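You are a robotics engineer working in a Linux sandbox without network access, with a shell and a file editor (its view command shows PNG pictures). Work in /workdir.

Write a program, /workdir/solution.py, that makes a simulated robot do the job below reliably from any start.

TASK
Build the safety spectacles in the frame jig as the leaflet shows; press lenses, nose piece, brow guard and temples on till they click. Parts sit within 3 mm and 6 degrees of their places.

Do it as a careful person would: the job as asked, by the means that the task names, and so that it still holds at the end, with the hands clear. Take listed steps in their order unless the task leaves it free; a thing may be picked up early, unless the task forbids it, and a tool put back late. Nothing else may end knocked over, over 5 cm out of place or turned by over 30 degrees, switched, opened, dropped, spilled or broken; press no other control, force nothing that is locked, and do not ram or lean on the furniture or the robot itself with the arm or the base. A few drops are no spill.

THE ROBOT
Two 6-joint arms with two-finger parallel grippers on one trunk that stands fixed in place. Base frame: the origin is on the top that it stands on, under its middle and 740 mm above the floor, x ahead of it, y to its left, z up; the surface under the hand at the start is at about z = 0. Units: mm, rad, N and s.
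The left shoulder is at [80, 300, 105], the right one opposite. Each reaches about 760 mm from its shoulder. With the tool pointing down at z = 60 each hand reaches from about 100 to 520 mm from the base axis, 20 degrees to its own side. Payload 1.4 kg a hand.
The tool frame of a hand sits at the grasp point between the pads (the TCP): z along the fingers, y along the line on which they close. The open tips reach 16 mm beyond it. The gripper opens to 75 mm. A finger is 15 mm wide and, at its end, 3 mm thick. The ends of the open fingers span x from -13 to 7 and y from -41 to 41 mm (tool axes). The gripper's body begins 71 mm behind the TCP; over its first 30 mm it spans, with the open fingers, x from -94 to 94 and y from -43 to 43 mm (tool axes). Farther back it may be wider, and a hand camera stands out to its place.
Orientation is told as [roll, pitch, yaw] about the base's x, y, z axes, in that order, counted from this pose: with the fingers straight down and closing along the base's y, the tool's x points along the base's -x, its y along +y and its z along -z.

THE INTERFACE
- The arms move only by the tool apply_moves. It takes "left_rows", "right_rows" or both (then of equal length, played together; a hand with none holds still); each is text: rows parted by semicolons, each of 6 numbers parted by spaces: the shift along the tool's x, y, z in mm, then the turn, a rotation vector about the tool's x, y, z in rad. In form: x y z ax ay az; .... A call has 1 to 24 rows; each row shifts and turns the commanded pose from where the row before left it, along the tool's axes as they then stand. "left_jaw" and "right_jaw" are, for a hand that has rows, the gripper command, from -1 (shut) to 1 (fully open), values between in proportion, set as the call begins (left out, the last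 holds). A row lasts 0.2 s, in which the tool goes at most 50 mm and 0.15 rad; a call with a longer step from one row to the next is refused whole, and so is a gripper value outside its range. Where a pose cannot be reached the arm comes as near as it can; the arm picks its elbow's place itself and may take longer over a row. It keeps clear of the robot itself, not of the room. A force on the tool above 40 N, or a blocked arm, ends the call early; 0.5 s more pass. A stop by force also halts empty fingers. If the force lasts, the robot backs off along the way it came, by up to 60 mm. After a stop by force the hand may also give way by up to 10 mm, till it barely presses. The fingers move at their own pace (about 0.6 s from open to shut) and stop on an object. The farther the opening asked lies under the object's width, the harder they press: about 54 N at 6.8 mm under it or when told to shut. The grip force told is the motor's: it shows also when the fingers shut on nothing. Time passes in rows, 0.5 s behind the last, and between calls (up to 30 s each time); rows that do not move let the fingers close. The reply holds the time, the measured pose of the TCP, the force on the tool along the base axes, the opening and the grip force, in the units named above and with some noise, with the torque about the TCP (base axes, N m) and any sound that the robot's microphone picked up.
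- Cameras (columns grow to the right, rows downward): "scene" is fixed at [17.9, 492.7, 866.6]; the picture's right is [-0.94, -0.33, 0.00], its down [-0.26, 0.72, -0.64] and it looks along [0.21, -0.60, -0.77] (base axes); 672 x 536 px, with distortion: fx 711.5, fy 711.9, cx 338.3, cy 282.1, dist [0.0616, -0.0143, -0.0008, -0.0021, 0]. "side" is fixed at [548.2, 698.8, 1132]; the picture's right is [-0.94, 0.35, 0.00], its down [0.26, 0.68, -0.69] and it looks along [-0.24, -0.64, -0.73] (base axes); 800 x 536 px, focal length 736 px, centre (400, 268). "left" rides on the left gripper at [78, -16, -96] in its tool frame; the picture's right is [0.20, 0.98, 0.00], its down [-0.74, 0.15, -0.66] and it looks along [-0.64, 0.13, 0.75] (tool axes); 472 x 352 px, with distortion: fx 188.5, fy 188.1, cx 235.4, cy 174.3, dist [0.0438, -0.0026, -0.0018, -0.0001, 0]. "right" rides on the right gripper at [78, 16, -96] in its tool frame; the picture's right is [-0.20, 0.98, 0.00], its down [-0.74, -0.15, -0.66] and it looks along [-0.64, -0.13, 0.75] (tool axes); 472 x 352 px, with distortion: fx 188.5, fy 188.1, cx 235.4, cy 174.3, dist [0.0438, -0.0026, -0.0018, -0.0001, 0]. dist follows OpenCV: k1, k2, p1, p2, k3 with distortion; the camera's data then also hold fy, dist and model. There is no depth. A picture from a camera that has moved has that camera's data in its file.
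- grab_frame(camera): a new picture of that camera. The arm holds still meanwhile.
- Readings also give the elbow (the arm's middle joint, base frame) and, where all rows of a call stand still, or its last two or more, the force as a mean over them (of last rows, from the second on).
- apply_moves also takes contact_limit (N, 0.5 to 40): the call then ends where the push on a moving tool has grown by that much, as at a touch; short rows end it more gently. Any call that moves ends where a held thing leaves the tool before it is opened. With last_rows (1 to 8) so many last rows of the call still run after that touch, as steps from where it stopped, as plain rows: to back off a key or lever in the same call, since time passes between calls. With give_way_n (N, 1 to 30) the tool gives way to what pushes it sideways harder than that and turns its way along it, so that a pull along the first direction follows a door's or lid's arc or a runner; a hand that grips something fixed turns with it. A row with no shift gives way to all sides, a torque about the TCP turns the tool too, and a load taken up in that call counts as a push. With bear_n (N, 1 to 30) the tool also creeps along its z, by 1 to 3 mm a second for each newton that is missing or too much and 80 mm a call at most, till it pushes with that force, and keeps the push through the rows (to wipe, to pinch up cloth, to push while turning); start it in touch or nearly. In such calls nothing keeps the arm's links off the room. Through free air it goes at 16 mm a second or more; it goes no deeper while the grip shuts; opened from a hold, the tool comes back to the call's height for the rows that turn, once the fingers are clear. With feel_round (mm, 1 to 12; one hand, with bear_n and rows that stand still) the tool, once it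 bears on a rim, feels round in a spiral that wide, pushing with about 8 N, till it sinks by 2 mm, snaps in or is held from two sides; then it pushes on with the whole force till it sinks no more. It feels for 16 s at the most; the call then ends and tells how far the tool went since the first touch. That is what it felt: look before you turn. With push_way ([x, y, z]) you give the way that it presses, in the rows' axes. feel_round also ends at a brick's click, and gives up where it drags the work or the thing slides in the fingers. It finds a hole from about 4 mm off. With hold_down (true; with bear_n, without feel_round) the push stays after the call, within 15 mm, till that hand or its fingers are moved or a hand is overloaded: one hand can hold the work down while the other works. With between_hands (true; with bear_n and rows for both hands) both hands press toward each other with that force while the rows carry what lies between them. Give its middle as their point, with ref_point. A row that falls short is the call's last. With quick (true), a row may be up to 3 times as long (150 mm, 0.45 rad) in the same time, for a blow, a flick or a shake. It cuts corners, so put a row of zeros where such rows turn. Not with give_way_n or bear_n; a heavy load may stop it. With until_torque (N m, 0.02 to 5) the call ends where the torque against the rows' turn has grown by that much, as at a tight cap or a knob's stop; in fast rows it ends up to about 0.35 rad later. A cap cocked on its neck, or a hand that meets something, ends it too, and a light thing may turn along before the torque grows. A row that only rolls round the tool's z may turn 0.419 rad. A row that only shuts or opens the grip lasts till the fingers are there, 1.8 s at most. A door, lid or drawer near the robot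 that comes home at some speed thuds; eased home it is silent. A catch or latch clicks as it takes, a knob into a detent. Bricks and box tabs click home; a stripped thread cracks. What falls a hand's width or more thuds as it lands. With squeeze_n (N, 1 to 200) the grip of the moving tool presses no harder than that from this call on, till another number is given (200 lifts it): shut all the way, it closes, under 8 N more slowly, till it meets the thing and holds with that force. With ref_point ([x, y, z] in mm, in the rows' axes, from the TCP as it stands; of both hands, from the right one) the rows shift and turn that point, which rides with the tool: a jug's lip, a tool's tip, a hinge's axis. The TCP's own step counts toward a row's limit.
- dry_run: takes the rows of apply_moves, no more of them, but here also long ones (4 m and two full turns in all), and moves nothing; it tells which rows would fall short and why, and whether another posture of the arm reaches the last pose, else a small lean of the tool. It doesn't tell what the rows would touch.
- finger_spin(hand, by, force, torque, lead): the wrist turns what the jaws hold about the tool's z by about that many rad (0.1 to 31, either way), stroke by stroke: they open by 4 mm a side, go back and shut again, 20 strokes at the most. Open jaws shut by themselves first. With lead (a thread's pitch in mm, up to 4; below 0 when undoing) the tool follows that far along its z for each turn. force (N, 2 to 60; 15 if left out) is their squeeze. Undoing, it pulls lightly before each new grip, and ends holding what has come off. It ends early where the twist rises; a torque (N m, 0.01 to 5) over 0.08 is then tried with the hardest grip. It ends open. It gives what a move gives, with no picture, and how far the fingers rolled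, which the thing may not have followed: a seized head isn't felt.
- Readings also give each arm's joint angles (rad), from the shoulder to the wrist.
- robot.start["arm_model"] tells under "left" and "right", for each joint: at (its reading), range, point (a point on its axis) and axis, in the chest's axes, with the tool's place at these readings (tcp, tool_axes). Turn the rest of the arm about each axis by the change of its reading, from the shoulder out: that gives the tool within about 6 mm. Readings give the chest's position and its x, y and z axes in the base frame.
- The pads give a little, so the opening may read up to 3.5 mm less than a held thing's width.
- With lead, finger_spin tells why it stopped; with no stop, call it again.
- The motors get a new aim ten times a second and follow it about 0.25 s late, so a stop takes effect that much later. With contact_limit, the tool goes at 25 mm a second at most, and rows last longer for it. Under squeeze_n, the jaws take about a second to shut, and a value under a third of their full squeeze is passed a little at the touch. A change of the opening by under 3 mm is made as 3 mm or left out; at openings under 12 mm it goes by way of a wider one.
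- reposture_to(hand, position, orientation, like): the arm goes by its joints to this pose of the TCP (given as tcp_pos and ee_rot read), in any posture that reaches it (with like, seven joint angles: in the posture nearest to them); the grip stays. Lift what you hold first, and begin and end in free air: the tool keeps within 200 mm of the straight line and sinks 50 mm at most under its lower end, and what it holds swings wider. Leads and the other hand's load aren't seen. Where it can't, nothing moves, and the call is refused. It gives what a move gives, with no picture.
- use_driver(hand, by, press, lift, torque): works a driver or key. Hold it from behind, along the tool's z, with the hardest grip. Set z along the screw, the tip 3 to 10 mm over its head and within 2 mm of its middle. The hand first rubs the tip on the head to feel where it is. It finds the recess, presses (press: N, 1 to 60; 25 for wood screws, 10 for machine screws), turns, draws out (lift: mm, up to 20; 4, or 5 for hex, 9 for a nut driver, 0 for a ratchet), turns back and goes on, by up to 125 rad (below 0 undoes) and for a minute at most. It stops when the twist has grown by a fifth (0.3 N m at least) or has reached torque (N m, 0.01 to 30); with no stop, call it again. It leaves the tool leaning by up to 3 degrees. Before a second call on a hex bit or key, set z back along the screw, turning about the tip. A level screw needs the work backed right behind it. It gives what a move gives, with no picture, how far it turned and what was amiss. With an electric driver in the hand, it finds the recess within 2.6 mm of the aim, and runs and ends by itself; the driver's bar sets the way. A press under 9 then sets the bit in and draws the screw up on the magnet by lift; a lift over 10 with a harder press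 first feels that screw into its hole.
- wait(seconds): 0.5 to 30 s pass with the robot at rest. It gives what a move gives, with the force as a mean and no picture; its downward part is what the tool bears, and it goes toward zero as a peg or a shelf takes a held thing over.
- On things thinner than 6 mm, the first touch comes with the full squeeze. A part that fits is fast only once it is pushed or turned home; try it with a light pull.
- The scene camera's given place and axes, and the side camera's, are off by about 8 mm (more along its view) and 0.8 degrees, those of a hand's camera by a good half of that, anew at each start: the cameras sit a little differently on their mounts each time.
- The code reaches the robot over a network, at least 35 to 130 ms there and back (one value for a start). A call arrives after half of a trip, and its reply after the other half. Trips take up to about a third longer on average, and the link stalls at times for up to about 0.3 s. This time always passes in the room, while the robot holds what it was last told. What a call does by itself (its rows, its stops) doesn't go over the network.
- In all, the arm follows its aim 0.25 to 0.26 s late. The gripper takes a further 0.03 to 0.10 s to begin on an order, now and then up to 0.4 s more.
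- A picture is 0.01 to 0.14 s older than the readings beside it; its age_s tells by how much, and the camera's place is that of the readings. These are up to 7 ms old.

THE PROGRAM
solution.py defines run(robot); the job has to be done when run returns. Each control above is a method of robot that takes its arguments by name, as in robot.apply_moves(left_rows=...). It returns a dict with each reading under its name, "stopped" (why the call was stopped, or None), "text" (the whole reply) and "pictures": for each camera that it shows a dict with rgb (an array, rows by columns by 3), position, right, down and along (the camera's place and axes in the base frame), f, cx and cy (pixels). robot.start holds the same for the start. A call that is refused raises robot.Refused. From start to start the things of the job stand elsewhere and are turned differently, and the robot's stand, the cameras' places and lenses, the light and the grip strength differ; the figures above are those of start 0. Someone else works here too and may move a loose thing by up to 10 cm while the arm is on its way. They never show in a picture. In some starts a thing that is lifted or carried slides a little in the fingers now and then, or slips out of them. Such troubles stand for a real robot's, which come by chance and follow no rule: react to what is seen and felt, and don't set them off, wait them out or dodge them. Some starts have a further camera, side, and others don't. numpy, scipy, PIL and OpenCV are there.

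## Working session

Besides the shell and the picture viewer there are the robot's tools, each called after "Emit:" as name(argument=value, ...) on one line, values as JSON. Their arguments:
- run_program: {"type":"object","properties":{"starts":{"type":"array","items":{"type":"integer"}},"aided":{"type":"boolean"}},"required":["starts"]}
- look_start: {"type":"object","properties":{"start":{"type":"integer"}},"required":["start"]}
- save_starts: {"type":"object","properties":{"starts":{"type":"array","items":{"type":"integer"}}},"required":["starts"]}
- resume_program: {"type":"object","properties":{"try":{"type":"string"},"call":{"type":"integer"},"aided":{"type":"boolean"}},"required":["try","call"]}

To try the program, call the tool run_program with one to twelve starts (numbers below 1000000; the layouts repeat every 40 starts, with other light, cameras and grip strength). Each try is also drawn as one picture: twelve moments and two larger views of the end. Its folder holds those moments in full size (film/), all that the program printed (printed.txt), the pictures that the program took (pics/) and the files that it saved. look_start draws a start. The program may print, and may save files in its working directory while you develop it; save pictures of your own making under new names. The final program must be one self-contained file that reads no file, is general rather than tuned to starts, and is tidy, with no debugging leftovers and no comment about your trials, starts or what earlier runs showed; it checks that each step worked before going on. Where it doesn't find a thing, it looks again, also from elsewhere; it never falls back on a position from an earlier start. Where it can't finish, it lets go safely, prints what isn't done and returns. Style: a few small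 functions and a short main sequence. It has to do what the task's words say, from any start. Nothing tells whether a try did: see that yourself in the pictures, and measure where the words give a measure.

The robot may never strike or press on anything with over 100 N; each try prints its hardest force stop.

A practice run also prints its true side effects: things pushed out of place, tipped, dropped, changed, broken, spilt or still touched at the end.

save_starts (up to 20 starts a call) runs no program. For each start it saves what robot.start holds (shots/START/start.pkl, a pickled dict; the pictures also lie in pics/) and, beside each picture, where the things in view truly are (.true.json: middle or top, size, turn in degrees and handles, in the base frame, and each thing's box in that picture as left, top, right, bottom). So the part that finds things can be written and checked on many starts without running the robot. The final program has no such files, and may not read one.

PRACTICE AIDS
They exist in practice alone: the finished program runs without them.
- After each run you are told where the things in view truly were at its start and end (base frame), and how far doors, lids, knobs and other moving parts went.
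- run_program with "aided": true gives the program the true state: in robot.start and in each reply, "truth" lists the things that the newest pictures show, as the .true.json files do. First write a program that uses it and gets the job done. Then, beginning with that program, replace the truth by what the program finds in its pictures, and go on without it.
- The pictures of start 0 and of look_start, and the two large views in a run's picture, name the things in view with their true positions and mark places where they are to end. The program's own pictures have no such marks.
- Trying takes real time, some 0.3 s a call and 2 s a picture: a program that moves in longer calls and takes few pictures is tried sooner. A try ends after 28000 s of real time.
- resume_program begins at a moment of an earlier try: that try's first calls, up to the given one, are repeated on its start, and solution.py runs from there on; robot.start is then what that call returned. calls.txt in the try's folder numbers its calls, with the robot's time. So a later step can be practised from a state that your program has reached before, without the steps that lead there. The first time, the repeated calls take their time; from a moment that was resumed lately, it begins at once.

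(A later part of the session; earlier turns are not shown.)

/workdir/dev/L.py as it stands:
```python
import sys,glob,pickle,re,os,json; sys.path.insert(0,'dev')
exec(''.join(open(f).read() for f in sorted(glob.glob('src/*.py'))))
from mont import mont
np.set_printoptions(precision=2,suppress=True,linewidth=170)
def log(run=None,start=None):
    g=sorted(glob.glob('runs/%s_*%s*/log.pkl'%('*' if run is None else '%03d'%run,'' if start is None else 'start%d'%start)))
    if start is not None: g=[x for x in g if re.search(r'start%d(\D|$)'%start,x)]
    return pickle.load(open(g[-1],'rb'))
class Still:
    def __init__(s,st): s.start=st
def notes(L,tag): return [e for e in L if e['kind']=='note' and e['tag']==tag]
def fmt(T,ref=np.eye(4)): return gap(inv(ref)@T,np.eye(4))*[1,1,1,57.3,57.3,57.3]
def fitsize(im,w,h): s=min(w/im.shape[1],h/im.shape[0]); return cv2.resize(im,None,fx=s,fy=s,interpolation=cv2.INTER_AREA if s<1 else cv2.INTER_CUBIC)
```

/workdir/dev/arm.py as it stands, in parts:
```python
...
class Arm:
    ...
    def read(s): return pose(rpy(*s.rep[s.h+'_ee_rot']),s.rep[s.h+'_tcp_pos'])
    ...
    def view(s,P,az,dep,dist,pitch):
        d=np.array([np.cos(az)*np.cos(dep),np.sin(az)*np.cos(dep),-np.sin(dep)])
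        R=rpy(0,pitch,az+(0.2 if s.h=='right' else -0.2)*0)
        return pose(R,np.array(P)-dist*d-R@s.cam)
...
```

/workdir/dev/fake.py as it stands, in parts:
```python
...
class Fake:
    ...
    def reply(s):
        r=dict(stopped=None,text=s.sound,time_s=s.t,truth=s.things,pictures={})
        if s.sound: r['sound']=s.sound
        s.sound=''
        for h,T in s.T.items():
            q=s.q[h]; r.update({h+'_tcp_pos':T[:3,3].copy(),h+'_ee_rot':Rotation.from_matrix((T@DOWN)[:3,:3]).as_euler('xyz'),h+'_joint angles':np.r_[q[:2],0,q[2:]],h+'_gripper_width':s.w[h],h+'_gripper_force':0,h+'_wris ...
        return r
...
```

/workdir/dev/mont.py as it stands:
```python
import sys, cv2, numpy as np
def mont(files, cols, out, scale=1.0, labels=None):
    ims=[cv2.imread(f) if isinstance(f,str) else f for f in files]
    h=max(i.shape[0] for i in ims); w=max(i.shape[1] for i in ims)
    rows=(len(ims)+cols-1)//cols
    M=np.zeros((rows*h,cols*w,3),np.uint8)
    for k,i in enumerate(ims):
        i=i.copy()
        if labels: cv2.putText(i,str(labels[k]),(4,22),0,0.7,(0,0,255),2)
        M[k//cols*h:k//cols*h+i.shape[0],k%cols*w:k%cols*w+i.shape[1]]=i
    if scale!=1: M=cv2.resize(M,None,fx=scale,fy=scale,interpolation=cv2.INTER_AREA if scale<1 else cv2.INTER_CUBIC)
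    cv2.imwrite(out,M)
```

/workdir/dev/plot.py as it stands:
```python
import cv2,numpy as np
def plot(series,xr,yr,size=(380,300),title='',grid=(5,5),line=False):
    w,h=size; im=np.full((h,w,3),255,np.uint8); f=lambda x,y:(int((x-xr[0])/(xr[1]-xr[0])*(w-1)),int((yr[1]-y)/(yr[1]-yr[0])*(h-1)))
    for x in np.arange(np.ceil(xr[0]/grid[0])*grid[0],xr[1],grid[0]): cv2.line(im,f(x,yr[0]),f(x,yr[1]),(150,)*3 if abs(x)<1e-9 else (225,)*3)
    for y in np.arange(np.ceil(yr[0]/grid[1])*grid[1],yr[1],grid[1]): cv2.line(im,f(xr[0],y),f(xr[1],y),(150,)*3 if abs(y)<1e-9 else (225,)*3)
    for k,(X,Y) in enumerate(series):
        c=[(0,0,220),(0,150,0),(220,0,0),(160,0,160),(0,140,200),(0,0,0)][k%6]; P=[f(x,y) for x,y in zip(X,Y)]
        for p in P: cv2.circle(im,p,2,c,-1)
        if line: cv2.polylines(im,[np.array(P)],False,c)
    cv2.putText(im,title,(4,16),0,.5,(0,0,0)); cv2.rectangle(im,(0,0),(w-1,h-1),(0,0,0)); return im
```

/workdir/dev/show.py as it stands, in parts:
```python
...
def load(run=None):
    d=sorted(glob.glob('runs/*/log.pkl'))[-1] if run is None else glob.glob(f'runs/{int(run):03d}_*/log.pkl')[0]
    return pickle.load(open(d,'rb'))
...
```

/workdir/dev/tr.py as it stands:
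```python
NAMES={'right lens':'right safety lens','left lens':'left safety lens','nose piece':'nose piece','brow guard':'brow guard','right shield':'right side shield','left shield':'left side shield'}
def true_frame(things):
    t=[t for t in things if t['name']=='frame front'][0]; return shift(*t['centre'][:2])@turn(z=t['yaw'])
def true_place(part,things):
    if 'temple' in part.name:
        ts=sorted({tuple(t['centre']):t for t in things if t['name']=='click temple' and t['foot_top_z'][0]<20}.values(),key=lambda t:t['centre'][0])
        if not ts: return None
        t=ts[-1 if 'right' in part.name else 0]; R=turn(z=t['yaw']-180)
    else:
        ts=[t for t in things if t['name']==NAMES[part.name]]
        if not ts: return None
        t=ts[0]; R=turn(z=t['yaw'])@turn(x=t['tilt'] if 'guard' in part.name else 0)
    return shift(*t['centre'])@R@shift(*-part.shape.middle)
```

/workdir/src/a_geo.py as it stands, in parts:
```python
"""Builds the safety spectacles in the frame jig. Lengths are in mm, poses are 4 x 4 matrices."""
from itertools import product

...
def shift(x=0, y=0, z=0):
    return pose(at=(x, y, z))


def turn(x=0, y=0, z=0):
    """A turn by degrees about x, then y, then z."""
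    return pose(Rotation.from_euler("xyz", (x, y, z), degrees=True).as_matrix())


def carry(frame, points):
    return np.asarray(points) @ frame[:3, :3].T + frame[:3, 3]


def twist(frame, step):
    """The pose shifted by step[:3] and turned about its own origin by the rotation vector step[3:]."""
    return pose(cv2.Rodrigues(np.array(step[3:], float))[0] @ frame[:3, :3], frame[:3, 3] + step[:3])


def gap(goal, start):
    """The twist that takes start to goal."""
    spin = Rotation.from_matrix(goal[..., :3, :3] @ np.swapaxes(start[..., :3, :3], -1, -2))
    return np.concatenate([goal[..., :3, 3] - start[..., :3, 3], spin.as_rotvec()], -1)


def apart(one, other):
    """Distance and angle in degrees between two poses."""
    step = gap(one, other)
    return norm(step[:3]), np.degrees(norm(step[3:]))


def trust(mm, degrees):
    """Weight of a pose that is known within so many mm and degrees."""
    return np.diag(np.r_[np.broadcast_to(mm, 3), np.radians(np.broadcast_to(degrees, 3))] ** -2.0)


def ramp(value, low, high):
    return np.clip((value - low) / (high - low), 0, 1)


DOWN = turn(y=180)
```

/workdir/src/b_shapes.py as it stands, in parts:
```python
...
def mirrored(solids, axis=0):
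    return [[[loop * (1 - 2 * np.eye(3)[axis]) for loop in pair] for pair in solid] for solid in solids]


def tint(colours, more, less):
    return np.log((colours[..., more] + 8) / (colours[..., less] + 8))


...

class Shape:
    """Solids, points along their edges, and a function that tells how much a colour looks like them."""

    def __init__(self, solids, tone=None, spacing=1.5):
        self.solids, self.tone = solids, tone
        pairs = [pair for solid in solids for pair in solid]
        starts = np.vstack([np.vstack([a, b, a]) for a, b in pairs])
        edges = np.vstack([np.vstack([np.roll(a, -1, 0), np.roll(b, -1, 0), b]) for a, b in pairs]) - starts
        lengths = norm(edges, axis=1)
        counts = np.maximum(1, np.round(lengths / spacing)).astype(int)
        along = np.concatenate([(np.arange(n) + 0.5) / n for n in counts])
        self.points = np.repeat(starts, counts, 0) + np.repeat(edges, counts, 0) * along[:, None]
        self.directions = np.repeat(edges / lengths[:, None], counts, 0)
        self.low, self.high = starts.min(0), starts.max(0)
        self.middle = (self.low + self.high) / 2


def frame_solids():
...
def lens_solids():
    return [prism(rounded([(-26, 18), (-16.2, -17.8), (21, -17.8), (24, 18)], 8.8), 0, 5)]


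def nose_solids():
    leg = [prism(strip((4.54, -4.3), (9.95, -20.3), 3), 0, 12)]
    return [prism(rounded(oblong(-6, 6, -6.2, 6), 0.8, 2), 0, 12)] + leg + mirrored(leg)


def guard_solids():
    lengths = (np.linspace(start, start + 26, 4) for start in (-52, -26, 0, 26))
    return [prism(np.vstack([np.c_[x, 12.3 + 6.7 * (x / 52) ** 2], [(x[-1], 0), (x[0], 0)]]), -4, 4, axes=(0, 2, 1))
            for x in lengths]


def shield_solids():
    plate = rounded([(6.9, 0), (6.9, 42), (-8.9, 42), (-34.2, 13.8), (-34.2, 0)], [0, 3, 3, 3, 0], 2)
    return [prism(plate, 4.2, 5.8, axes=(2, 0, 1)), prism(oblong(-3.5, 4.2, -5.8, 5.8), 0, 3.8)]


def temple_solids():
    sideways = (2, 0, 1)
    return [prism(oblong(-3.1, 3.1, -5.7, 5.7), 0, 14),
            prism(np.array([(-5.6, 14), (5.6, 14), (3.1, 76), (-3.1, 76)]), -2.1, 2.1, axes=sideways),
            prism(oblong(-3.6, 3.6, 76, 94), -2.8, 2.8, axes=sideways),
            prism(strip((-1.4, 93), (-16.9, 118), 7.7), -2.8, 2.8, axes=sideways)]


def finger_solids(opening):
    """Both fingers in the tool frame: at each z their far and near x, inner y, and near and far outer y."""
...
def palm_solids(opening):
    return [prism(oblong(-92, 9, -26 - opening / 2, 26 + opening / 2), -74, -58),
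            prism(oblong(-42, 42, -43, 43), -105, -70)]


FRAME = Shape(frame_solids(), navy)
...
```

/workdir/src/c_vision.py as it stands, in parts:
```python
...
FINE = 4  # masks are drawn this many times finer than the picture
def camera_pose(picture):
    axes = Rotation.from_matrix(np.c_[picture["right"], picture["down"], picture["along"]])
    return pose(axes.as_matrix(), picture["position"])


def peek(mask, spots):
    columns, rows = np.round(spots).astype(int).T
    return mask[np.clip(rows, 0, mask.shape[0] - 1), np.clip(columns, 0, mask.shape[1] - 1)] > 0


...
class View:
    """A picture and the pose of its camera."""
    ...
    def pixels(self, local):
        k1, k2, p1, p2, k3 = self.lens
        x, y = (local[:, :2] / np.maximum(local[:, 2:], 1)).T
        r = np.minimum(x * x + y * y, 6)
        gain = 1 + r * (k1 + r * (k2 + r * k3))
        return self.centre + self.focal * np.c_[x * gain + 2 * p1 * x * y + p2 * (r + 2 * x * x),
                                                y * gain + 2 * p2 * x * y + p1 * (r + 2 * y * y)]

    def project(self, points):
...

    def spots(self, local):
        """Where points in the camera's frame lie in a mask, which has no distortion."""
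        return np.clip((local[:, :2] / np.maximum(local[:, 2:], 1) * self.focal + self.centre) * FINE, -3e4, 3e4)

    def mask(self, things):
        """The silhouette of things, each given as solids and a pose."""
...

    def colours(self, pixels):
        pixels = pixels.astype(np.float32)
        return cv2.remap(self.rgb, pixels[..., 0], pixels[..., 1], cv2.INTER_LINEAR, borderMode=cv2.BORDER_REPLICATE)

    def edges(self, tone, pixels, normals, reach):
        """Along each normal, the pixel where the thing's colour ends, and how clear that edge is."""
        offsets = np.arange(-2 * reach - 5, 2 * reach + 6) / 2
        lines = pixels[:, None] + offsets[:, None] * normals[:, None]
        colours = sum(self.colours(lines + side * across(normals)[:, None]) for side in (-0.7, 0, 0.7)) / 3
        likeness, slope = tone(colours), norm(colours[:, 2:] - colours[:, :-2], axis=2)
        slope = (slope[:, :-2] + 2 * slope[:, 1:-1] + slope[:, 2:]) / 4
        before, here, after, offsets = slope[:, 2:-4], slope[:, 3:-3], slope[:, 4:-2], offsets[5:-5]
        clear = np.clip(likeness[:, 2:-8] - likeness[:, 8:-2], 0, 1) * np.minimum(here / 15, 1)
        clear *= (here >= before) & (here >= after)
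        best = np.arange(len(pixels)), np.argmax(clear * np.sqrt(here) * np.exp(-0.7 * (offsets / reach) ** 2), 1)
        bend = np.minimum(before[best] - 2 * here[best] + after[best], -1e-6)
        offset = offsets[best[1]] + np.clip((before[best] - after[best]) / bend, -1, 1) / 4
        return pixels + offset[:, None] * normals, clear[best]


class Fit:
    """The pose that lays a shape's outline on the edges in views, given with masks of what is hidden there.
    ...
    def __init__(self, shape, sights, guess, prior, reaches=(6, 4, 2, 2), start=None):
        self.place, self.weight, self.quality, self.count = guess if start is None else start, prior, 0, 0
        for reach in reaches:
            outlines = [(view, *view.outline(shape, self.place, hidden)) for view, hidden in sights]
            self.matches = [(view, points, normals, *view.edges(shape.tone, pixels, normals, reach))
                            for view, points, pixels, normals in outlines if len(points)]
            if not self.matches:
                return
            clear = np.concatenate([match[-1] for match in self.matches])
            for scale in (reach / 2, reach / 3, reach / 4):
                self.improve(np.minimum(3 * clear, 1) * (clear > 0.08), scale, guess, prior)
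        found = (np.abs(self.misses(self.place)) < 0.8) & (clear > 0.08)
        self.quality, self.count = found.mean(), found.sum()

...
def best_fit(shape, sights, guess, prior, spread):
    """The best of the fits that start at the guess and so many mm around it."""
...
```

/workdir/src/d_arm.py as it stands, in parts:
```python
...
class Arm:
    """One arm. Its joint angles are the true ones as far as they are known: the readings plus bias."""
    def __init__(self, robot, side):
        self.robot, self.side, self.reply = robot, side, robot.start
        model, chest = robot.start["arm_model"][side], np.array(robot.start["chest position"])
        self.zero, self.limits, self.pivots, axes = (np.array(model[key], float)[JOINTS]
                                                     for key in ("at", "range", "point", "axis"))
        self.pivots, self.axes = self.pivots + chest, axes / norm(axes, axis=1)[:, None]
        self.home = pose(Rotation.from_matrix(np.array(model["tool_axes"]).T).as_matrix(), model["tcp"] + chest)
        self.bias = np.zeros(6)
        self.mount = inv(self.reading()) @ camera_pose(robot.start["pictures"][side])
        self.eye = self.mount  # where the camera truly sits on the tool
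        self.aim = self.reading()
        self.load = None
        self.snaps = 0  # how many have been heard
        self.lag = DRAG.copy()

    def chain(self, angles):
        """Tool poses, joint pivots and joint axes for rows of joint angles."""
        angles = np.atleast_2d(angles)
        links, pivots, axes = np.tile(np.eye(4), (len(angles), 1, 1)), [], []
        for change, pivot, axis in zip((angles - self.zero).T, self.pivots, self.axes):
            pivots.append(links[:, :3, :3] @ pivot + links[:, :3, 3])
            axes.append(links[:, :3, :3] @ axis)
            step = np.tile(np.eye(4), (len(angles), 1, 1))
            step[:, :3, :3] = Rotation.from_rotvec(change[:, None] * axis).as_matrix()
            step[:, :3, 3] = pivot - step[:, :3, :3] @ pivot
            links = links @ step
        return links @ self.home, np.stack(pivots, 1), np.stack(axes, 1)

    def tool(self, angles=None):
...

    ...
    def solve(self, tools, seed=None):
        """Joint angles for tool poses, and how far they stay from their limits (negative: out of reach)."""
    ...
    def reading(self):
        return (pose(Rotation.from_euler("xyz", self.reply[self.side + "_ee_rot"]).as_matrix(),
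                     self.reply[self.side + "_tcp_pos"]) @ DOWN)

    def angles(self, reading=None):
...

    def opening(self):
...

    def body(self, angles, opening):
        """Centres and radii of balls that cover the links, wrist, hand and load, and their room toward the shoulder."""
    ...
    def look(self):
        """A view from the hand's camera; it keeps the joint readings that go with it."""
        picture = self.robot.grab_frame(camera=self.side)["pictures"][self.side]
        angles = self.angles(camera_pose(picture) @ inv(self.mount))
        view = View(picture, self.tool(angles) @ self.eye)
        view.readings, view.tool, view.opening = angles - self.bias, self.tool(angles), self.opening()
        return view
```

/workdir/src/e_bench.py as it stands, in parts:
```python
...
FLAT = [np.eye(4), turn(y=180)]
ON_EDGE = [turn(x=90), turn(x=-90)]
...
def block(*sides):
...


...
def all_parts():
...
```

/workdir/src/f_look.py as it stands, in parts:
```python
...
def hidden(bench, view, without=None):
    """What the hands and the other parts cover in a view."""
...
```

View /workdir/v/s.png

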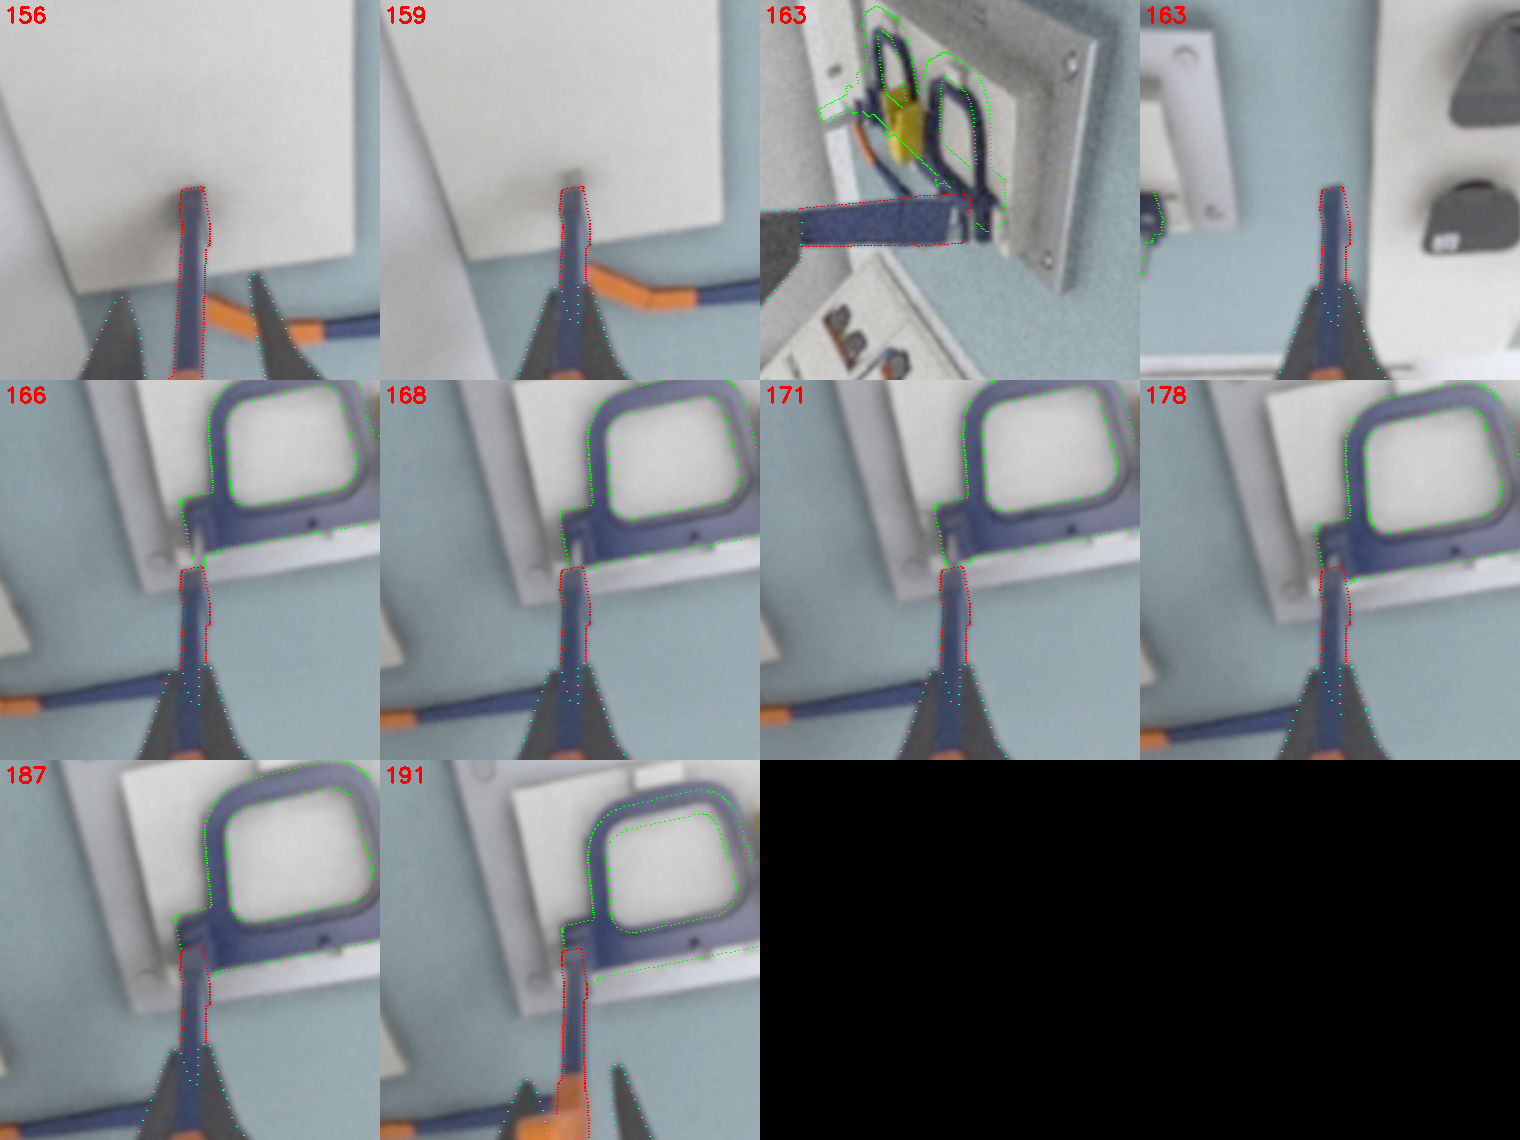

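```bash
cd /workdir
cat > dev/cal4.py <<'EOF'
from L import *
out={}
for run,n in ((15,0),(16,1),(16,2)):
    L=log(run,n); st=L[0]['rep']; a=Arm(Still(st),'right'); F=shift(351,-185)@turn(z=-90); D=[]; first=True; off=np.eye(4)
    for e in L:
        if e['kind']=='apply_moves': a.reply=e['rep']
        if e['kind']=='grab_frame' and e['kw']['camera']=='right':
            pic=e['rep']['pictures']['right']; q=a.angles(camera_pose(pic)@inv(a.mount)); w=a.opening(); T=a.tool(q)
            if first:
                v=View(pic,a.mount); f=best_fit(Shape(finger_solids(w),grey),[(v,v.mask([(palm_solids(w),np.eye(4))]))],np.eye(4),trust(6,.3),5); a.eye=inv(f.place)@a.mount; first=False
            v=View(pic,T@a.eye); c=v.project([[351,-185,25]])[0]
            if not(20<c[0]<450 and 10<c[1]<300) or abs(a.reply['right_wrist_force'][2])>4 or e['n']>(70 if run==15 else 130): continue
            f=best_fit(FRAME,[(v,v.mask([(finger_solids(w)+palm_solids(w),T)]))],F,trust(15,4),10)
            if f.quality>.7 and f.count>250:
                D.append((q-a.bias,inv(v.camera)@f.place))
                if len(D)==1: a.bias=a.solve(F@inv(D[0][1])@inv(a.eye),q)[0][0]-q
    print(run,n,len(D)); out[run,n]=(st,a.eye,D)
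for n in (1,15):
    L=pickle.load(open(f'runs/010_start{n}/log.pkl','rb')); st=L[-1]['start']; F=shift(*L[-1]['F'][:2])@turn(z=-90); h='right'
    a=Arm(Still(st),h); v=View(st['pictures'][h],a.mount); w=a.opening()
    f=best_fit(Shape(finger_solids(w),grey),[(v,v.mask([(palm_solids(w),np.eye(4))]))],np.eye(4),trust(6,.3),5); a.eye=inv(f.place)@a.mount; D=[]
    for e in L:
        if e['kind']=='pic' and e['hand']==h:
            a.reply=e['rep']; q=a.angles(camera_pose(e['pic'])@inv(a.mount)); T=a.tool(q); v=View(e['pic'],T@a.eye)
            f=best_fit(FRAME,[(v,v.mask([(finger_solids(0)+palm_solids(0),T)]))],shift(z=-3)@F,trust(15,4),8)
            if f.quality>.65: D.append((q,inv(v.camera)@f.place))
    print(10,n,len(D),L[-1]['F']); out[10,n]=(st,a.eye,D,F)
pickle.dump({k:(dict(v[0],pictures={'right':{x:y for x,y in v[0]['pictures']['right'].items() if x!='rgb'}}),)+v[1:] for k,v in out.items()},open('dev/cal4.pkl','wb'))
EOF
python dev/cal4.py; cat > dev/cal5.py <<'EOF'
from L import *
out=pickle.load(open('dev/cal4.pkl','rb'))
for key,(st,eye,D,*r) in out.items():
    a=Arm(Still(st),'right'); F=r[0] if r else shift(351,-185)@turn(z=-90); Q=np.array([d[0] for d in D]); Lc=np.array([d[1] for d in D])
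    tools,P,A=a.chain(Q); g=np.array([0,0,-9.81e-3])
    ms=[(1,(P[:,1]+P[:,2])/2,1.3),(2,(P[:,2]+P[:,3])/2,.9),(3,(P[:,3]+P[:,4])/2,.45),(4,P[:,5],.4),(5,tools[:,:3,:3]@[10,0,-95]+tools[:,:3,3],.7)]
    G=np.stack([sum((A[:,j]*np.cross(c-P[:,j],m*g)).sum(1) for k,c,m in ms if k>=j) for j in range(6)],1)
    def res(x,raw=False):
        cams=a.chain(Q+x[:6]+x[6:12]*G)[0]@twist(np.eye(4),x[15:21])@eye; Ff=twist(F,np.r_[x[12:14],x[21],x[22:24],x[14]])
        E=gap(cams@Lc@shift(z=25),Ff@shift(z=25))
        return E*[1,1,1,57.3,57.3,57.3] if raw else (E/[1,1,1,.005,.005,.005]).ravel()
    print(key,len(D))
    for name,sg,fr,to,ba in (('bias,free',0,20,0,0),('bias,true',0,.5,0,0),('sag,true',1,.5,0,0),('sag,free',1,20,0,0),('tool,true',0,.5,1,0),('tool,free',0,20,1,0),('sag+tool,free',1,20,1,0),('base,free',0,20,0,1)):
        sig=np.r_[[.04]*6,np.array([0,.01,.01,.04,.04,0])*sg,fr,fr,.02,np.array([5,5,5,.03,.03,.03])*to,np.array([5,.02,.02])*ba]+1e-7
        x=least_squares(lambda y:np.r_[res(y*sig),y],np.zeros(24),loss='soft_l1').x*sig
        print('  %-14s'%name,np.sqrt((res(x,True)**2).mean(0)),(x[:6]*1e3).round(),'c',(x[7:11]*1e3).round() if sg else '','F',x[12:14].round(1),(x[15:21]*[1,1,1,1e3,1e3,1e3]).round() if to else '',(x[21:]*[1,1e3,1e3]).round() if ba else '')
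EOF
python dev/cal5.py
```

```text
15 0 8
16 1 18
16 2 18
10 1 28 [ 351. -185.   28.]
10 15 28 [351. -85.  28.]
(15, 0) 8
  bias,free      [0.96 0.92 0.41 0.27 0.24 0.23] [  8.  -7.   1. -27.  23.  51.] c  F [6.7 2.4]  
  bias,true      [1.28 0.84 0.85 0.25 0.25 0.23] [  3. -14.   8. -27.  24.  50.] c  F [5.  0.2]  
  sag,true       [1.36 1.01 0.65 0.24 0.28 0.23] [  7. -39.  38. -27.  24.  49.] c [ 3. -4. 18.  8.] F [1.9 0.2]  
  sag,free       [0.53 0.76 0.47 0.22 0.18 0.24] [  8.  -4.  15. -29.  24.  51.] c [-0. -3. 10. -2.] F [7.  2.5]  
  tool,true      [0.6  0.28 1.3  0.18 0.24 0.23] [  6. -12.  21. -39.  24.  34.] c  F [2.5 0.2] [ 0.  1. -4.  1. -4. 15.] 
  tool,free      [0.54 0.35 0.45 0.18 0.24 0.23] [  5.  -2.   5. -34.  23.  33.] c  F [5.8 1.5] [ 1.  1. -3.  1. -4. 14.] 
  sag+tool,free  [0.42 0.3  0.44 0.13 0.19 0.23] [  6.   1.  11. -31.  23.  34.] c [-0. -3.  8. -2.] F [6.9 2. ] [ 1.  1. -1.  1. -4. 14.] 
  base,free      [0.83 0.89 0.24 0.23 0.26 0.23] [  6.  -7.  10. -38.  20.  50.] c  F [6.5 2.7]  [-2.  5. -1.]
(16, 1) 18
  bias,free      [1.47 0.69 1.09 0.34 0.48 0.3 ] [  2.  -4.   8.  30. -10.  29.] c  F [-10.1   4.1]  
  bias,true      [1.46 0.79 1.12 0.35 0.47 0.3 ] [-14.  -1.   5.  30. -10.  29.] c  F [-7.2 -0.2]  
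  sag,true       [0.77 0.66 0.89 0.23 0.47 0.3 ] [-13.   4.   6.  34.  -9.  26.] c [-0. -1. 13.  0.] F [-6.9 -0.2]  
  sag,free       [0.81 0.59 0.77 0.23 0.48 0.3 ] [ 1. -3. 17. 34. -9. 26.] c [ 0. -3. 15.  4.] F [-9.8  3.5]  
  tool,true      [1.24 0.75 0.88 0.24 0.49 0.3 ] [-13.  -2.  15.  22.  -9.  14.] c  F [-8.5 -0.2] [-0.  1. -3.  1. -1.  6.] 
  tool,free      [1.24 0.61 0.97 0.21 0.5  0.3 ] [-3. -4. 22. 18. -9. 14.] c  F [-10.7   1.8] [-0.  1. -4.  0. -1.  6.] 
  sag+tool,free  [0.6  0.63 0.68 0.25 0.44 0.33] [ -2.  -4.  26.  30. -10.  15.] c [-0. -4. 18. 10.] F [-9.6  2.8] [ 0.  1. -0.  1.  5.  7.] 
  base,free      [1.21 0.74 1.27 0.13 0.4  0.27] [  2.   2.  -1.  37. -18.  27.] c  F [-10.5   6.1]  [ 1. 10.  8.]
(16, 2) 18
  bias,free      [1.12 0.83 1.34 0.35 0.61 0.18] [ 14.  -1.  15.  81.  29. -18.] c  F [-22.5  -1.7]  
  bias,true      [1.07 0.96 1.49 0.36 0.61 0.18] [ 18.   4.   9.  81.  28. -18.] c  F [-21.6  -0.2]  
  sag,true       [0.85 0.82 0.99 0.28 0.52 0.18] [ 18.  12.  -8.  82.  27. -22.] c [-1.  3.  8.  6.] F [-21.8  -0.3]  
  sag,free       [0.83 0.7  0.9  0.31 0.5  0.18] [ 12.   1.   1.  81.  27. -21.] c [-0.  3.  9. 10.] F [-22.8  -2.4]  
  tool,true      [1.07 0.9  1.18 0.32 0.57 0.22] [ 15.   5.   7.  86.  25. -13.] c  F [-21.7  -0.2] [-0.  0.  0.  4. -5. -8.] 
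  tool,free      [1.11 0.71 0.93 0.29 0.57 0.21] [ 11.  -3.  25.  75.  25. -15.] c  F [-23.8  -2.5] [-0.  0. -2.  4. -5. -9.] 
  sag+tool,free  [0.58 0.63 0.72 0.34 0.48 0.18] [  9.   4.  -3.  84.  24. -17.] c [-1.  2. 15. 19.] F [-22.3  -2.4] [  1.   0.   1.   2.   3. -10.] 
  base,free      [0.95 0.68 1.12 0.28 0.55 0.16] [ 11.  -7.  -1. 100.  20. -21.] c  F [-22.9  -0.4]  [ 6. 11.  1.]
(10, 1) 28
  bias,free      [0.88 1.09 0.78 0.3  0.48 0.23] [-2.  8. -7. 43. -8. 21.] c  F [-7.1  2.2]  
  bias,true      [0.91 1.04 0.88 0.3  0.48 0.23] [-12.  12. -10.  43.  -7.  21.] c  F [-5.1 -0.2]  
  sag,true       [0.59 1.03 0.76 0.26 0.48 0.23] [-16.  22. -17.  40.  -9.  18.] c [-1.  0.  7. -9.] F [-3.4 -0.2]  
  sag,free       [0.53 0.99 0.73 0.27 0.47 0.23] [-4. 12. -2. 40. -9. 18.] c [-0. -1. 10. -3.] F [-6.6  2.2]  
  tool,true      [0.66 0.79 0.62 0.21 0.51 0.23] [-15.   5.   2.  33.  -8.  12.] c  F [-6.1 -0.2] [-1.  2. -2. -0.  5.  4.] 
  tool,free      [0.64 0.7  0.58 0.22 0.51 0.23] [-5.  1.  8. 32. -9. 13.] c  F [-8.6  1.9] [-0.  2. -2.  0.  4.  4.] 
  sag+tool,free  [0.55 0.69 0.59 0.21 0.49 0.23] [-5.  1. 15. 31. -9. 13.] c [  0.  -2.   5. -10.] F [-8.6  2. ] [-0.  1. -2.  1.  4.  5.] 
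  base,free      [0.9  1.04 0.73 0.26 0.47 0.23] [-1. -6. -3. 41. -9. 23.] c  F [-6.7  3. ]  [  3.   8. -11.]
(10, 15) 28
  bias,free      [1.03 1.06 0.8  0.23 0.55 0.25] [ 1.  5. -5. 22. 16. 23.] c  F [-2.1  0.3]  
  bias,true      [1.04 1.08 0.8  0.23 0.55 0.25] [-3.  8. -8. 22. 16. 23.] c  F [-0.4 -0.3]  
  sag,true       [0.62 0.97 0.82 0.21 0.53 0.25] [-3. 11.  6. 20. 16. 20.] c [-0. -3. 13. -6.] F [-0.2 -0.1]  
  sag,free       [0.62 0.94 0.82 0.22 0.53 0.25] [ 1.  5. 15. 19. 16. 20.] c [ 0. -4. 14. -4.] F [-1.8  0.3]  
  tool,true      [0.72 0.88 0.59 0.22 0.58 0.25] [-8.  7.  0. 15. 14. 15.] c  F [-0.5 -0.3] [-0.  2. -2.  2.  1.  5.] 
  tool,free      [0.69 0.79 0.6  0.23 0.58 0.25] [-1.  4.  5. 14. 13. 15.] c  F [-3.1  1.1] [-0.  2. -2.  3.  0.  5.] 
  sag+tool,free  [0.59 0.77 0.6  0.22 0.55 0.25] [-0.  8. 17. 15. 12. 15.] c [-0. -4. 10. -8.] F [-2.7  1.5] [-0.  1. -1.  4. -1.  6.] 
  base,free      [0.9  0.96 0.65 0.22 0.53 0.26] [ 2. -0. 10.  8.  8. 26.] c  F [-3.4  2.4]  [-2. 11.  2.]
```

```bash
cd /workdir && cat > dev/col.py <<'EOF'
from L import *
from plot import plot
exec(open('dev/tr.py').read())
P=all_parts(); S={}
for s in range(40):
    if s==33: continue
    st=pickle.load(open(f'shots/{s}/start.pkl','rb')); th=[t for f in glob.glob(f'shots/{s}/pics/*.true.json') for t in json.load(open(f))['things']]
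    if not any(t['name']=='frame front' for t in th): continue
    F=true_frame(th)
    for c in('scene','side'):
        if c not in st['pictures']: continue
        seen={t['name'] for t in json.load(open(f'shots/{s}/pics/000_{c}.true.json'))['things'] if 'box' in t}
        v=View(st['pictures'][c],camera_pose(st['pictures'][c])); z=v.mask([]); f=best_fit(FRAME,[(v,z)],F,trust(12,.8),14)
        if f.quality<.8: continue
        v.camera=F@inv(f.place)@v.camera
        items=[('frame',FRAME,F)]+[(p.name.split()[-1] if 'nose' not in p.name else 'nose',p.shape,true_place(p,th)) for p in P if NAMES.get(p.name,'click temple') in seen]
        items+=[('mat',Shape([block(-60,60,60,90,0,.1)]),F),('jig',Shape([block(-80,80,-38,-33,7,8)]),F),('table',Shape([block(-60,60,-170,-140,0,.1)]),F)]
        for name,sh,pl in items:
            if pl is None: continue
            X=carry(pl,sh.points[np.random.randint(len(sh.points),size=400)]*.5+sh.points[np.random.randint(len(sh.points),size=400)]*.5); m=cv2.erode(v.mask([(sh.solids,pl)]),np.ones((7,7)))
            X=X[peek(m,v.spots(carry(inv(v.camera),X)))][:12]
            if len(X): S.setdefault(name,[]).append(v.colours(v.project(X)[None])[0])
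S={k:np.vstack(x) for k,x in S.items()}; pickle.dump(S,open('dev/col.pkl','wb'))
for k,c in S.items(): print('%-7s'%k,len(c),'R/G',np.percentile(tint(c,0,1),[10,50,90]),'B/G',np.percentile(tint(c,2,1),[10,50,90]),'G',np.percentile(c[:,1],[10,50,90]).round())
EOF
python dev/col.py
```

```text
frame   456 R/G [-0.28 -0.19 -0.06] B/G [0.25 0.49 0.58] G [26. 41. 53.]
lens    840 R/G [-0.03 -0.    0.02] B/G [-0.01  0.02  0.07] G [35. 49. 76.]
nose    432 R/G [0.1  0.14 0.19] B/G [-1.71 -1.11 -0.64] G [ 71. 138. 187.]
guard   456 R/G [0.54 0.66 0.72] B/G [-0.96 -0.73 -0.4 ] G [ 61.  94. 106.]
shield  876 R/G [-0.23 -0.19 -0.11] B/G [0.12 0.2  0.23] G [100. 108. 114.]
temple  888 R/G [-0.19 -0.06  0.6 ] B/G [-0.48  0.24  0.41] G [28. 40. 72.]
mat     456 R/G [-0.15 -0.14 -0.12] B/G [0.02 0.04 0.06] G [115. 140. 149.]
jig     432 R/G [-0.02 -0.01  0.01] B/G [-0.01  0.02  0.05] G [ 85. 100. 124.]
table   456 R/G [-0.01 -0.    0.02] B/G [-0.01  0.01  0.02] G [168. 196. 207.]
```

```bash
cd /workdir && python - <<'EOF'
s=open('src/b_shapes.py').read()
a=s.index('def tint('); b=s.index('class Shape')
tones=s[a:b]
s=s[:a]+s[b:]
s=s.replace('''    """Solids, points along their edges, and a function that tells how much a colour looks like them."""

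    def __init__(self, solids, tone=None, spacing=1.5):
        self.solids, self.tone = solids, tone
''','''    """Solids, points along their edges, and their paint."""

    def __init__(self, solids, paint=None, spacing=1.5):
        self.solids, self.paint = solids, paint
''')
a=s.index('FRAME = ')
s=s[:a]+'''FRAME = Shape(frame_solids(), NAVY)
RIGHT_LENS, LEFT_LENS = Shape(lens_solids(), BLACK), Shape(mirrored(lens_solids()), BLACK)
NOSE = Shape(nose_solids(), YELLOW, 1)
GUARD = Shape(guard_solids(), ORANGE)
RIGHT_SHIELD, LEFT_SHIELD = Shape(shield_solids(), SKY, 1), Shape(mirrored(shield_solids()), SKY, 1)
TEMPLE = Shape(temple_solids(), NAVY_AND_ORANGE, 1)
'''
s='''

# ---------------------------------------------------------------- paints

def tints(colours):
    """Red and blue against green, and the green itself."""
    logs = np.log(colours + 8)
    return logs[..., 0] - logs[..., 1], logs[..., 2] - logs[..., 1], colours[..., 1]


# tone falls from 1 to 0 across a thing's edge; patch tells where a colour is plainly the thing's
Paint = namedtuple("Paint", "tone patch")
NAVY = Paint(lambda red, blue, green: 0.4 * ramp(blue - red, -0.05, 0.3) + 0.6 * ramp(green, 190, 60),
             lambda red, blue, green: (blue > 0.14) & (green < 90))
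BLACK = Paint(lambda red, blue, green: ramp(green, 170, 50),
              lambda red, blue, green: (abs(blue) < 0.14) & (abs(red) < 0.12) & (green < 88))
GREY = Paint(lambda red, blue, green: ramp(green, 125, 60), BLACK.patch)
YELLOW = Paint(lambda red, blue, green: ramp(-blue, 0.15, 0.7) * ramp(red, 0.5, 0.35),
               lambda red, blue, green: (blue < -0.35) & (red < 0.3) & (red > 0))
ORANGE = Paint(lambda red, blue, green: ramp(red, 0.1, 0.5), lambda red, blue, green: red > 0.33)
SKY = Paint(lambda red, blue, green: ramp(blue, 0.01, 0.2), lambda red, blue, green: (blue > 0.11) & (green > 72))
NAVY_AND_ORANGE = Paint(lambda *tint: np.maximum(NAVY.tone(*tint), ORANGE.tone(*tint)),
                        lambda *tint: NAVY.patch(*tint) | ORANGE.patch(*tint))
'''+s
open('src/b_shapes.py','w').write(s)
s=open('src/a_geo.py').read().replace("from itertools import product","from collections import namedtuple\nfrom itertools import product")
open('src/a_geo.py','w').write(s)
s=open('src/c_vision.py').read()
s=s.replace("likeness, slope = tone(colours),","likeness, slope = tone(*tints(colours)),").replace("view.edges(shape.tone,","view.edges(shape.paint.tone,")
s=s.replace('''    def spots(self, local):''','''    def rays(self, pixels):
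        camera = np.array([[self.focal[0], 0, self.centre[0]], [0, self.focal[1], self.centre[1]], [0, 0, 1]])
        flat = cv2.undistortPoints(np.array(pixels, float).reshape(-1, 1, 2), camera, self.lens)[:, 0]
        return np.c_[flat, np.ones(len(flat))] @ self.camera[:3, :3].T

    def ground(self, pixels, level):
        """The points at a level that pixels show."""
        rays = self.rays(pixels)
        return self.camera[:3, 3] + rays * (level - self.camera[2, 3]) / np.minimum(rays[:, 2:], -1e-3)

    def spots(self, local):''')
s=s.replace('''    def colours(self, pixels):''','''    def straightened(self):
        """The picture as masks are laid out."""
        flat = (np.mgrid[:self.size[0], :self.size[1]].T.reshape(-1, 2) - self.centre) / self.focal
        return self.colours(self.pixels(np.c_[flat, np.ones(len(flat))]).reshape(*self.size[::-1], 2))

    def colours(self, pixels):''')
s+='''

def patches(view, hidden, paint, allowed):
    """The rim of each patch of a paint that lies over allowed ground, and how far each pixel is from that patch."""
    covered = cv2.dilate(hidden[::FINE, ::FINE], np.ones((3, 3))) > 0
    painted = paint.patch(*tints(cv2.GaussianBlur(view.straightened(), (0, 0), 0.7))) & ~covered
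    painted = cv2.morphologyEx(painted.astype(np.uint8), cv2.MORPH_OPEN, np.ones((2, 2)))
    painted = cv2.morphologyEx(painted, cv2.MORPH_CLOSE, np.ones((4, 4)))
    for rim in sorted(cv2.findContours(painted, cv2.RETR_EXTERNAL, cv2.CHAIN_APPROX_NONE)[0], key=len, reverse=True):
        ray = view.camera[:3, :3] @ np.r_[((rim.min(0) + rim.max(0))[0] / 2 - view.centre) / view.focal, 1]
        if len(rim) > 16 and ray[2] < -0.2 and allowed(view.camera[:3, 3] - ray * (view.camera[2, 3] - 15) / ray[2]):
            outside = cv2.drawContours((~covered).astype(np.uint8), [rim], 0, 0, -1)
            yield rim[:, 0], ray, cv2.distanceTransform(outside, cv2.DIST_L2, 3)


def spot(view, hidden, shape, rests, allowed):
    """Fits of a shape, lying in one of its rests, to the patches of its paint."""
    fits, points = [], shape.points[::len(shape.points) // 200 + 1]
    places = [turn(z=yaw) @ rest for rest in rests for yaw in range(0, 360, 12)]
    clouds = np.array([carry(place, points) for place in places])
    middles = (clouds.min(1) + clouds.max(1)) / 2
    for rim, ray, distance in patches(view, hidden, shape.paint, allowed):
        depths = (middles[:, 2] - view.camera[2, 3]) / ray[2]
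        if not 0.4 < norm(np.ptp(rim, axis=0)) * depths[0] / view.focal[0] / norm(shape.high - shape.low) < 1.8:
            continue
        moves = view.camera[:3, 3] + depths[:, None] * ray - middles
        for _ in range(2):
            spots = view.spots(carry(inv(view.camera), (clouds + moves[:, None]).reshape(-1, 3)))
            spots = spots.reshape(len(places), -1, 2) / FINE
            off = (rim.min(0) + rim.max(0) - spots.min(1) - spots.max(1)) / 2
            step = off * depths[:, None] / view.focal @ view.camera[:3, :2].T
            moves += step - ray * step[:, 2:] / ray[2]
        columns, rows = np.clip(spots, 0, view.size - 1).round().astype(int).T
        costs = distance[rows, columns].mean(0) + [cKDTree(each).query(rim)[0].mean() for each in spots]
        for k in np.argsort(costs)[:4]:
            fit = Fit(shape, [(view, hidden)], shift(*moves[k]) @ places[k], trust([9, 9, 4], [2, 2, 12]), (5, 3, 2, 2))
            fit.misfit = costs[k] / norm(np.ptp(rim, axis=0))
            fits.append(fit)
    return sorted(fits, key=lambda fit: fit.misfit - fit.quality / 4)
'''
open('src/c_vision.py','w').write(s)
for f in ('src/f_look.py',):
    s=open(f).read().replace(", grey)",", GREY)"); open(f,'w').write(s)
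s=open('src/d_arm.py').read()
s=s.replace('''        self.bias = np.zeros(6)
''','''        self.bias, self.offset = np.zeros(6), np.zeros(3)
''')
s=s.replace('''    def chain(self, angles):''','''    def correct(self, bias, offset):
        """Takes on errors of the joint readings and of the base's place."""
        move = shift(*(offset - self.offset))
        self.pivots, self.home, self.aim = carry(move, self.pivots), move @ self.home, move @ self.aim
        self.bias, self.offset = bias, offset

    def chain(self, angles):''')
s=s.replace('''self.reply[self.side + "_tcp_pos"]) @ DOWN)''','''self.offset + self.reply[self.side + "_tcp_pos"]) @ DOWN)''')
s=s.replace("self.angles(camera_pose(picture) @ inv(self.mount))","self.angles(shift(*self.offset) @ camera_pose(picture) @ inv(self.mount))")
open('src/d_arm.py','w').write(s)
EOF
cat > dev/det.py <<'EOF'
from L import *
import time
exec(open('dev/tr.py').read())
def rests(shape,turns,level): return [shift(z=level-carry(t,shape.points)[:,2].min())@t for t in turns]
P=all_parts(); bad=0
for s in map(int,sys.argv[1:]) if sys.argv[1:] else range(40):
    if s==33: continue
    st=pickle.load(open(f'shots/{s}/start.pkl','rb')); th=[t for f in glob.glob(f'shots/{s}/pics/*.true.json') for t in json.load(open(f))['things']]
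    for c in('scene','side'):
        if c not in st['pictures']: continue
        t0=time.time(); v=View(st['pictures'][c],camera_pose(st['pictures'][c])); arms=[Arm(Still(st),h) for h in('left','right')]
        seen={t['name'] for t in json.load(open(f'shots/{s}/pics/000_{c}.true.json'))['things'] if 'box' in t}
        hid=v.mask([])
        for a in arms:
            C,r,_=a.body(a.angles(),75); Lc=carry(inv(v.camera),C[0])
            for p,z,rr in zip(v.spots(Lc),Lc[:,2],r): cv2.circle(hid,p.astype(int),int((rr+4)*FINE*v.focal[0]/z),1,-1)
        al=lambda p:60<p[0]<560 and -640<p[1]<220
        f=spot(v,hid,FRAME,[np.eye(4)],al); out=f'{s} {c}: '
        if not f or f[0].quality<.5: print(out,'NO FRAME','frame front' in seen,f and (f[0].quality,f[0].misfit)); continue
        F=f[0].place; out+=f'F {F[:2,3].round()} q{f[0].quality:.2f} m{f[0].misfit:.3f}|'; hid|=v.mask([(FRAME.solids,F)])
        def al(p): x,y,_=carry(inv(F),p); return -330<x<420 and -280<y<205
        for p in (P[0],P[2],P[3],P[4],P[6]):
            R={'lens':rests(p.shape,FLAT[:1],20),'piec':rests(p.shape,p.rests[:1]+p.rests[2:],0),'guar':rests(p.shape,ON_EDGE[:1],0)}.get(p.name.split()[1][:4],[shift(z=8)])
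            f=spot(v,hid,p.shape,R,al); T=true_place(p,th); u=[]
            for x in f:
                if all(norm(carry(x.place,p.shape.middle)-carry(y.place,p.shape.middle))>25 for y in u): u.append(x)
            out+=' '+p.name[-4:]+('' if NAMES.get(p.name,'click temple') in seen else '(hid)')
            for x in u[:3]:
                d=norm(carry(x.place,p.shape.middle)-carry(T,p.shape.middle)) if T is not None else -1; a=apart(x.place,T)[1] if T is not None else -1
                out+=f' [{d:.0f},{a:.0f} q{x.quality*100:.0f} m{x.misfit*100:.0f}]'
        print(out,'%.0fs'%(time.time()-t0))
EOF
python dev/det.py 0 1 2 3 8 9 17 21 30 35
```

```text
0 scene: F [ 350. -201.] q0.96 m0.033| lens [14,1 q80 m6] [72,1 q74 m4] iece [12,3 q93 m3] uard [15,2 q98 m2] ield [12,1 q95 m6] [66,1 q83 m7] mple [9,16 q99 m2] [68,5 q99 m2] [249,24 q2 m32] 2s
0 side: F [ 346. -182.] q0.99 m0.032| lens [74,2 q93 m4] [4,2 q82 m8] [485,71 q29 m9] iece [7,1 q95 m5] uard [6,2 q81 m2] ield [7,1 q93 m6] [71,1 q85 m9] mple [71,9 q100 m2] [275,11 q26 m8] 3s
1 scene: F [ 349. -172.] q0.96 m0.029| lens [71,1 q74 m4] [523,84 q39 m11] [438,91 q46 m16] iece [15,2 q91 m3] uard [14,2 q100 m3] [459,12 q28 m12] ield [16,1 q99 m4] [73,2 q79 m6] mple [69,8 q100 m2] [17,16 q98 m2] [434,56 q42 m3] 2s
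1 side: F [ 369. -201.] q0.98 m0.050| lens(hid) [217,177 q38 m14] [562,85 q26 m12] [606,118 q37 m28] iece [22,91 q86 m5] uard [22,1 q100 m4] ield [26,2 q98 m6] [47,11 q81 m7] mple [50,23 q99 m3] [17,29 q80 m4] [404,7 q51 m5] 2s
2 scene: F [ 350. -194.] q1.00 m0.041| lens [8,1 q100 m11] [74,1 q86 m12] [560,29 q29 m11] iece [8,0 q80 m4] uard [9,1 q99 m3] ield [11,2 q98 m10] [65,1 q79 m7] mple [249,160 q34 m16] 2s
2 side: F [ 363. -192.] q0.94 m0.027| lens(hid) [58,175 q71 m4] [462,34 q35 m18] [422,5 q28 m57] iece [17,128 q21 m26] uard [18,1 q97 m3] ield [18,1 q95 m3] [53,2 q83 m3] mple [53,14 q97 m2] [37,43 q46 m7] [267,170 q22 m11] 2s
3 scene: F [ 342. -104.] q0.98 m0.027| lens [480,173 q82 m12] [592,138 q27 m9] [562,127 q18 m7] iece [20,2 q90 m3] uard [26,2 q46 m16] ield [27,2 q94 m4] [78,2 q81 m5] mple [29,2 q99 m2] [78,9 q73 m4] 2s
3 side: F [348. -95.] q0.99 m0.030| lens(hid) [534,138 q41 m10] iece [9,1 q89 m5] uard [11,2 q85 m5] ield [10,1 q96 m6] [68,1 q81 m8] mple [33,42 q13 m26] 2s
8 scene: F [ 350. -163.] q0.92 m0.029| lens [20,1 q72 m5] [78,2 q61 m6] [499,87 q25 m6] iece [28,98 q71 m3] uard [21,6 q92 m4] [454,52 q31 m11] [491,54 q30 m11] ield [38,4 q95 m4] [76,28 q46 m9] mple [81,3 q100 m2] [41,2 q99 m2] [455,13 q2 m39] 2s
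8 side: F [ 353. -180.] q0.99 m0.094| lens [6,1 q99 m9] [350,92 q71 m13] [295,9 q39 m84] iece [7,3 q88 m5] uard [5,1 q99 m2] ield [547,87 q46 m29] [553,90 q44 m31] mple(hid) [386,121 q41 m15] 1s
9 scene: F [ 374. -187.] q0.91 m0.049| lens [157,89 q92 m6] [54,56 q61 m8] [528,71 q44 m8] iece [25,92 q76 m3] uard [24,3 q97 m3] [306,156 q41 m10] ield [21,1 q89 m7] [54,0 q80 m9] mple [47,2 q99 m2] [27,63 q90 m4] [261,169 q12 m36] 2s
9 side: F [ 351. -187.] q0.98 m0.032| lens [3,1 q96 m3] [71,1 q76 m3] [321,2 q25 m36] iece [10,6 q62 m3] uard [4,1 q68 m2] ield [6,2 q97 m4] [63,3 q84 m5] mple [63,21 q89 m3] [236,12 q17 m8] 3s
17 scene: F [ 361. -178.] q0.97 m0.029| lens [11,1 q93 m3] [62,1 q66 m4] [288,40 q9 m16] iece [15,0 q87 m3] uard [13,1 q96 m2] ield [15,2 q94 m5] [54,3 q84 m7] mple [53,2 q100 m2] [27,33 q77 m4] [217,154 q2 m21] 2s
17 side: F [ 348. -197.] q0.99 m0.031| lens [13,2 q98 m4] [73,1 q87 m4] [451,110 q36 m8] iece [22,1 q84 m5] uard [14,0 q99 m2] ield [16,1 q97 m6] [74,2 q84 m8] mple [204,177 q2 m32] 2s
21 scene: F [ 291. -178.] q0.92 m0.027| lens [11,2 q83 m6] [80,1 q51 m6] [538,89 q46 m9] iece [10,2 q98 m3] uard [13,3 q91 m3] ield [24,1 q89 m6] [78,168 q36 m4] [478,175 q49 m19] mple [90,3 q99 m2] [28,2 q96 m2] [480,12 q22 m8] 2s
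21 side: F [ 299. -199.] q0.98 m0.053| lens [11,1 q96 m6] [72,1 q83 m7] [467,84 q16 m19] iece [19,2 q87 m5] uard [11,2 q100 m4] ield [173,72 q35 m4] [269,57 q34 m11] [518,134 q48 m27] mple [16,3 q97 m2] [460,49 q43 m8] 2s
30 scene: F [ 344. -176.] q0.91 m0.026| lens [16,1 q64 m4] [85,93 q50 m6] [393,44 q56 m16] iece [13,1 q76 m3] uard [16,3 q90 m4] ield [25,1 q84 m4] [87,1 q81 m6] [497,137 q47 m31] mple [86,4 q99 m2] [28,5 q95 m2] [405,16 q20 m33] 3s
30 side: F [ 348. -185.] q0.97 m0.052| lens [6,171 q86 m5] [75,3 q74 m5] [592,71 q68 m9] iece [10,1 q64 m4] uard [4,1 q100 m2] ield [3,1 q91 m9] [70,1 q75 m12] [194,83 q30 m6] mple [68,1 q98 m2] [475,91 q20 m13] [393,23 q21 m35] 3s
35 scene: F [ 355. -290.] q0.93 m0.035| lens [4,175 q78 m4] [65,174 q70 m6] [202,1 q27 m13] iece [4,126 q90 m4] uard [6,1 q100 m2] [411,157 q41 m9] ield [10,2 q97 m4] [521,91 q56 m33] mple [62,1 q99 m2] [20,112 q81 m4] [330,9 q22 m35] 2s
35 side: F [ 350. -290.] q0.97 m0.033| lens(hid) [244,89 q47 m9] [104,47 q70 m16] [478,75 q38 m12] iece [3,128 q88 m3] uard [5,1 q100 m3] ield [3,3 q93 m4] [64,0 q90 m6] mple [60,60 q85 m4] [302,142 q33 m9] 2s
```

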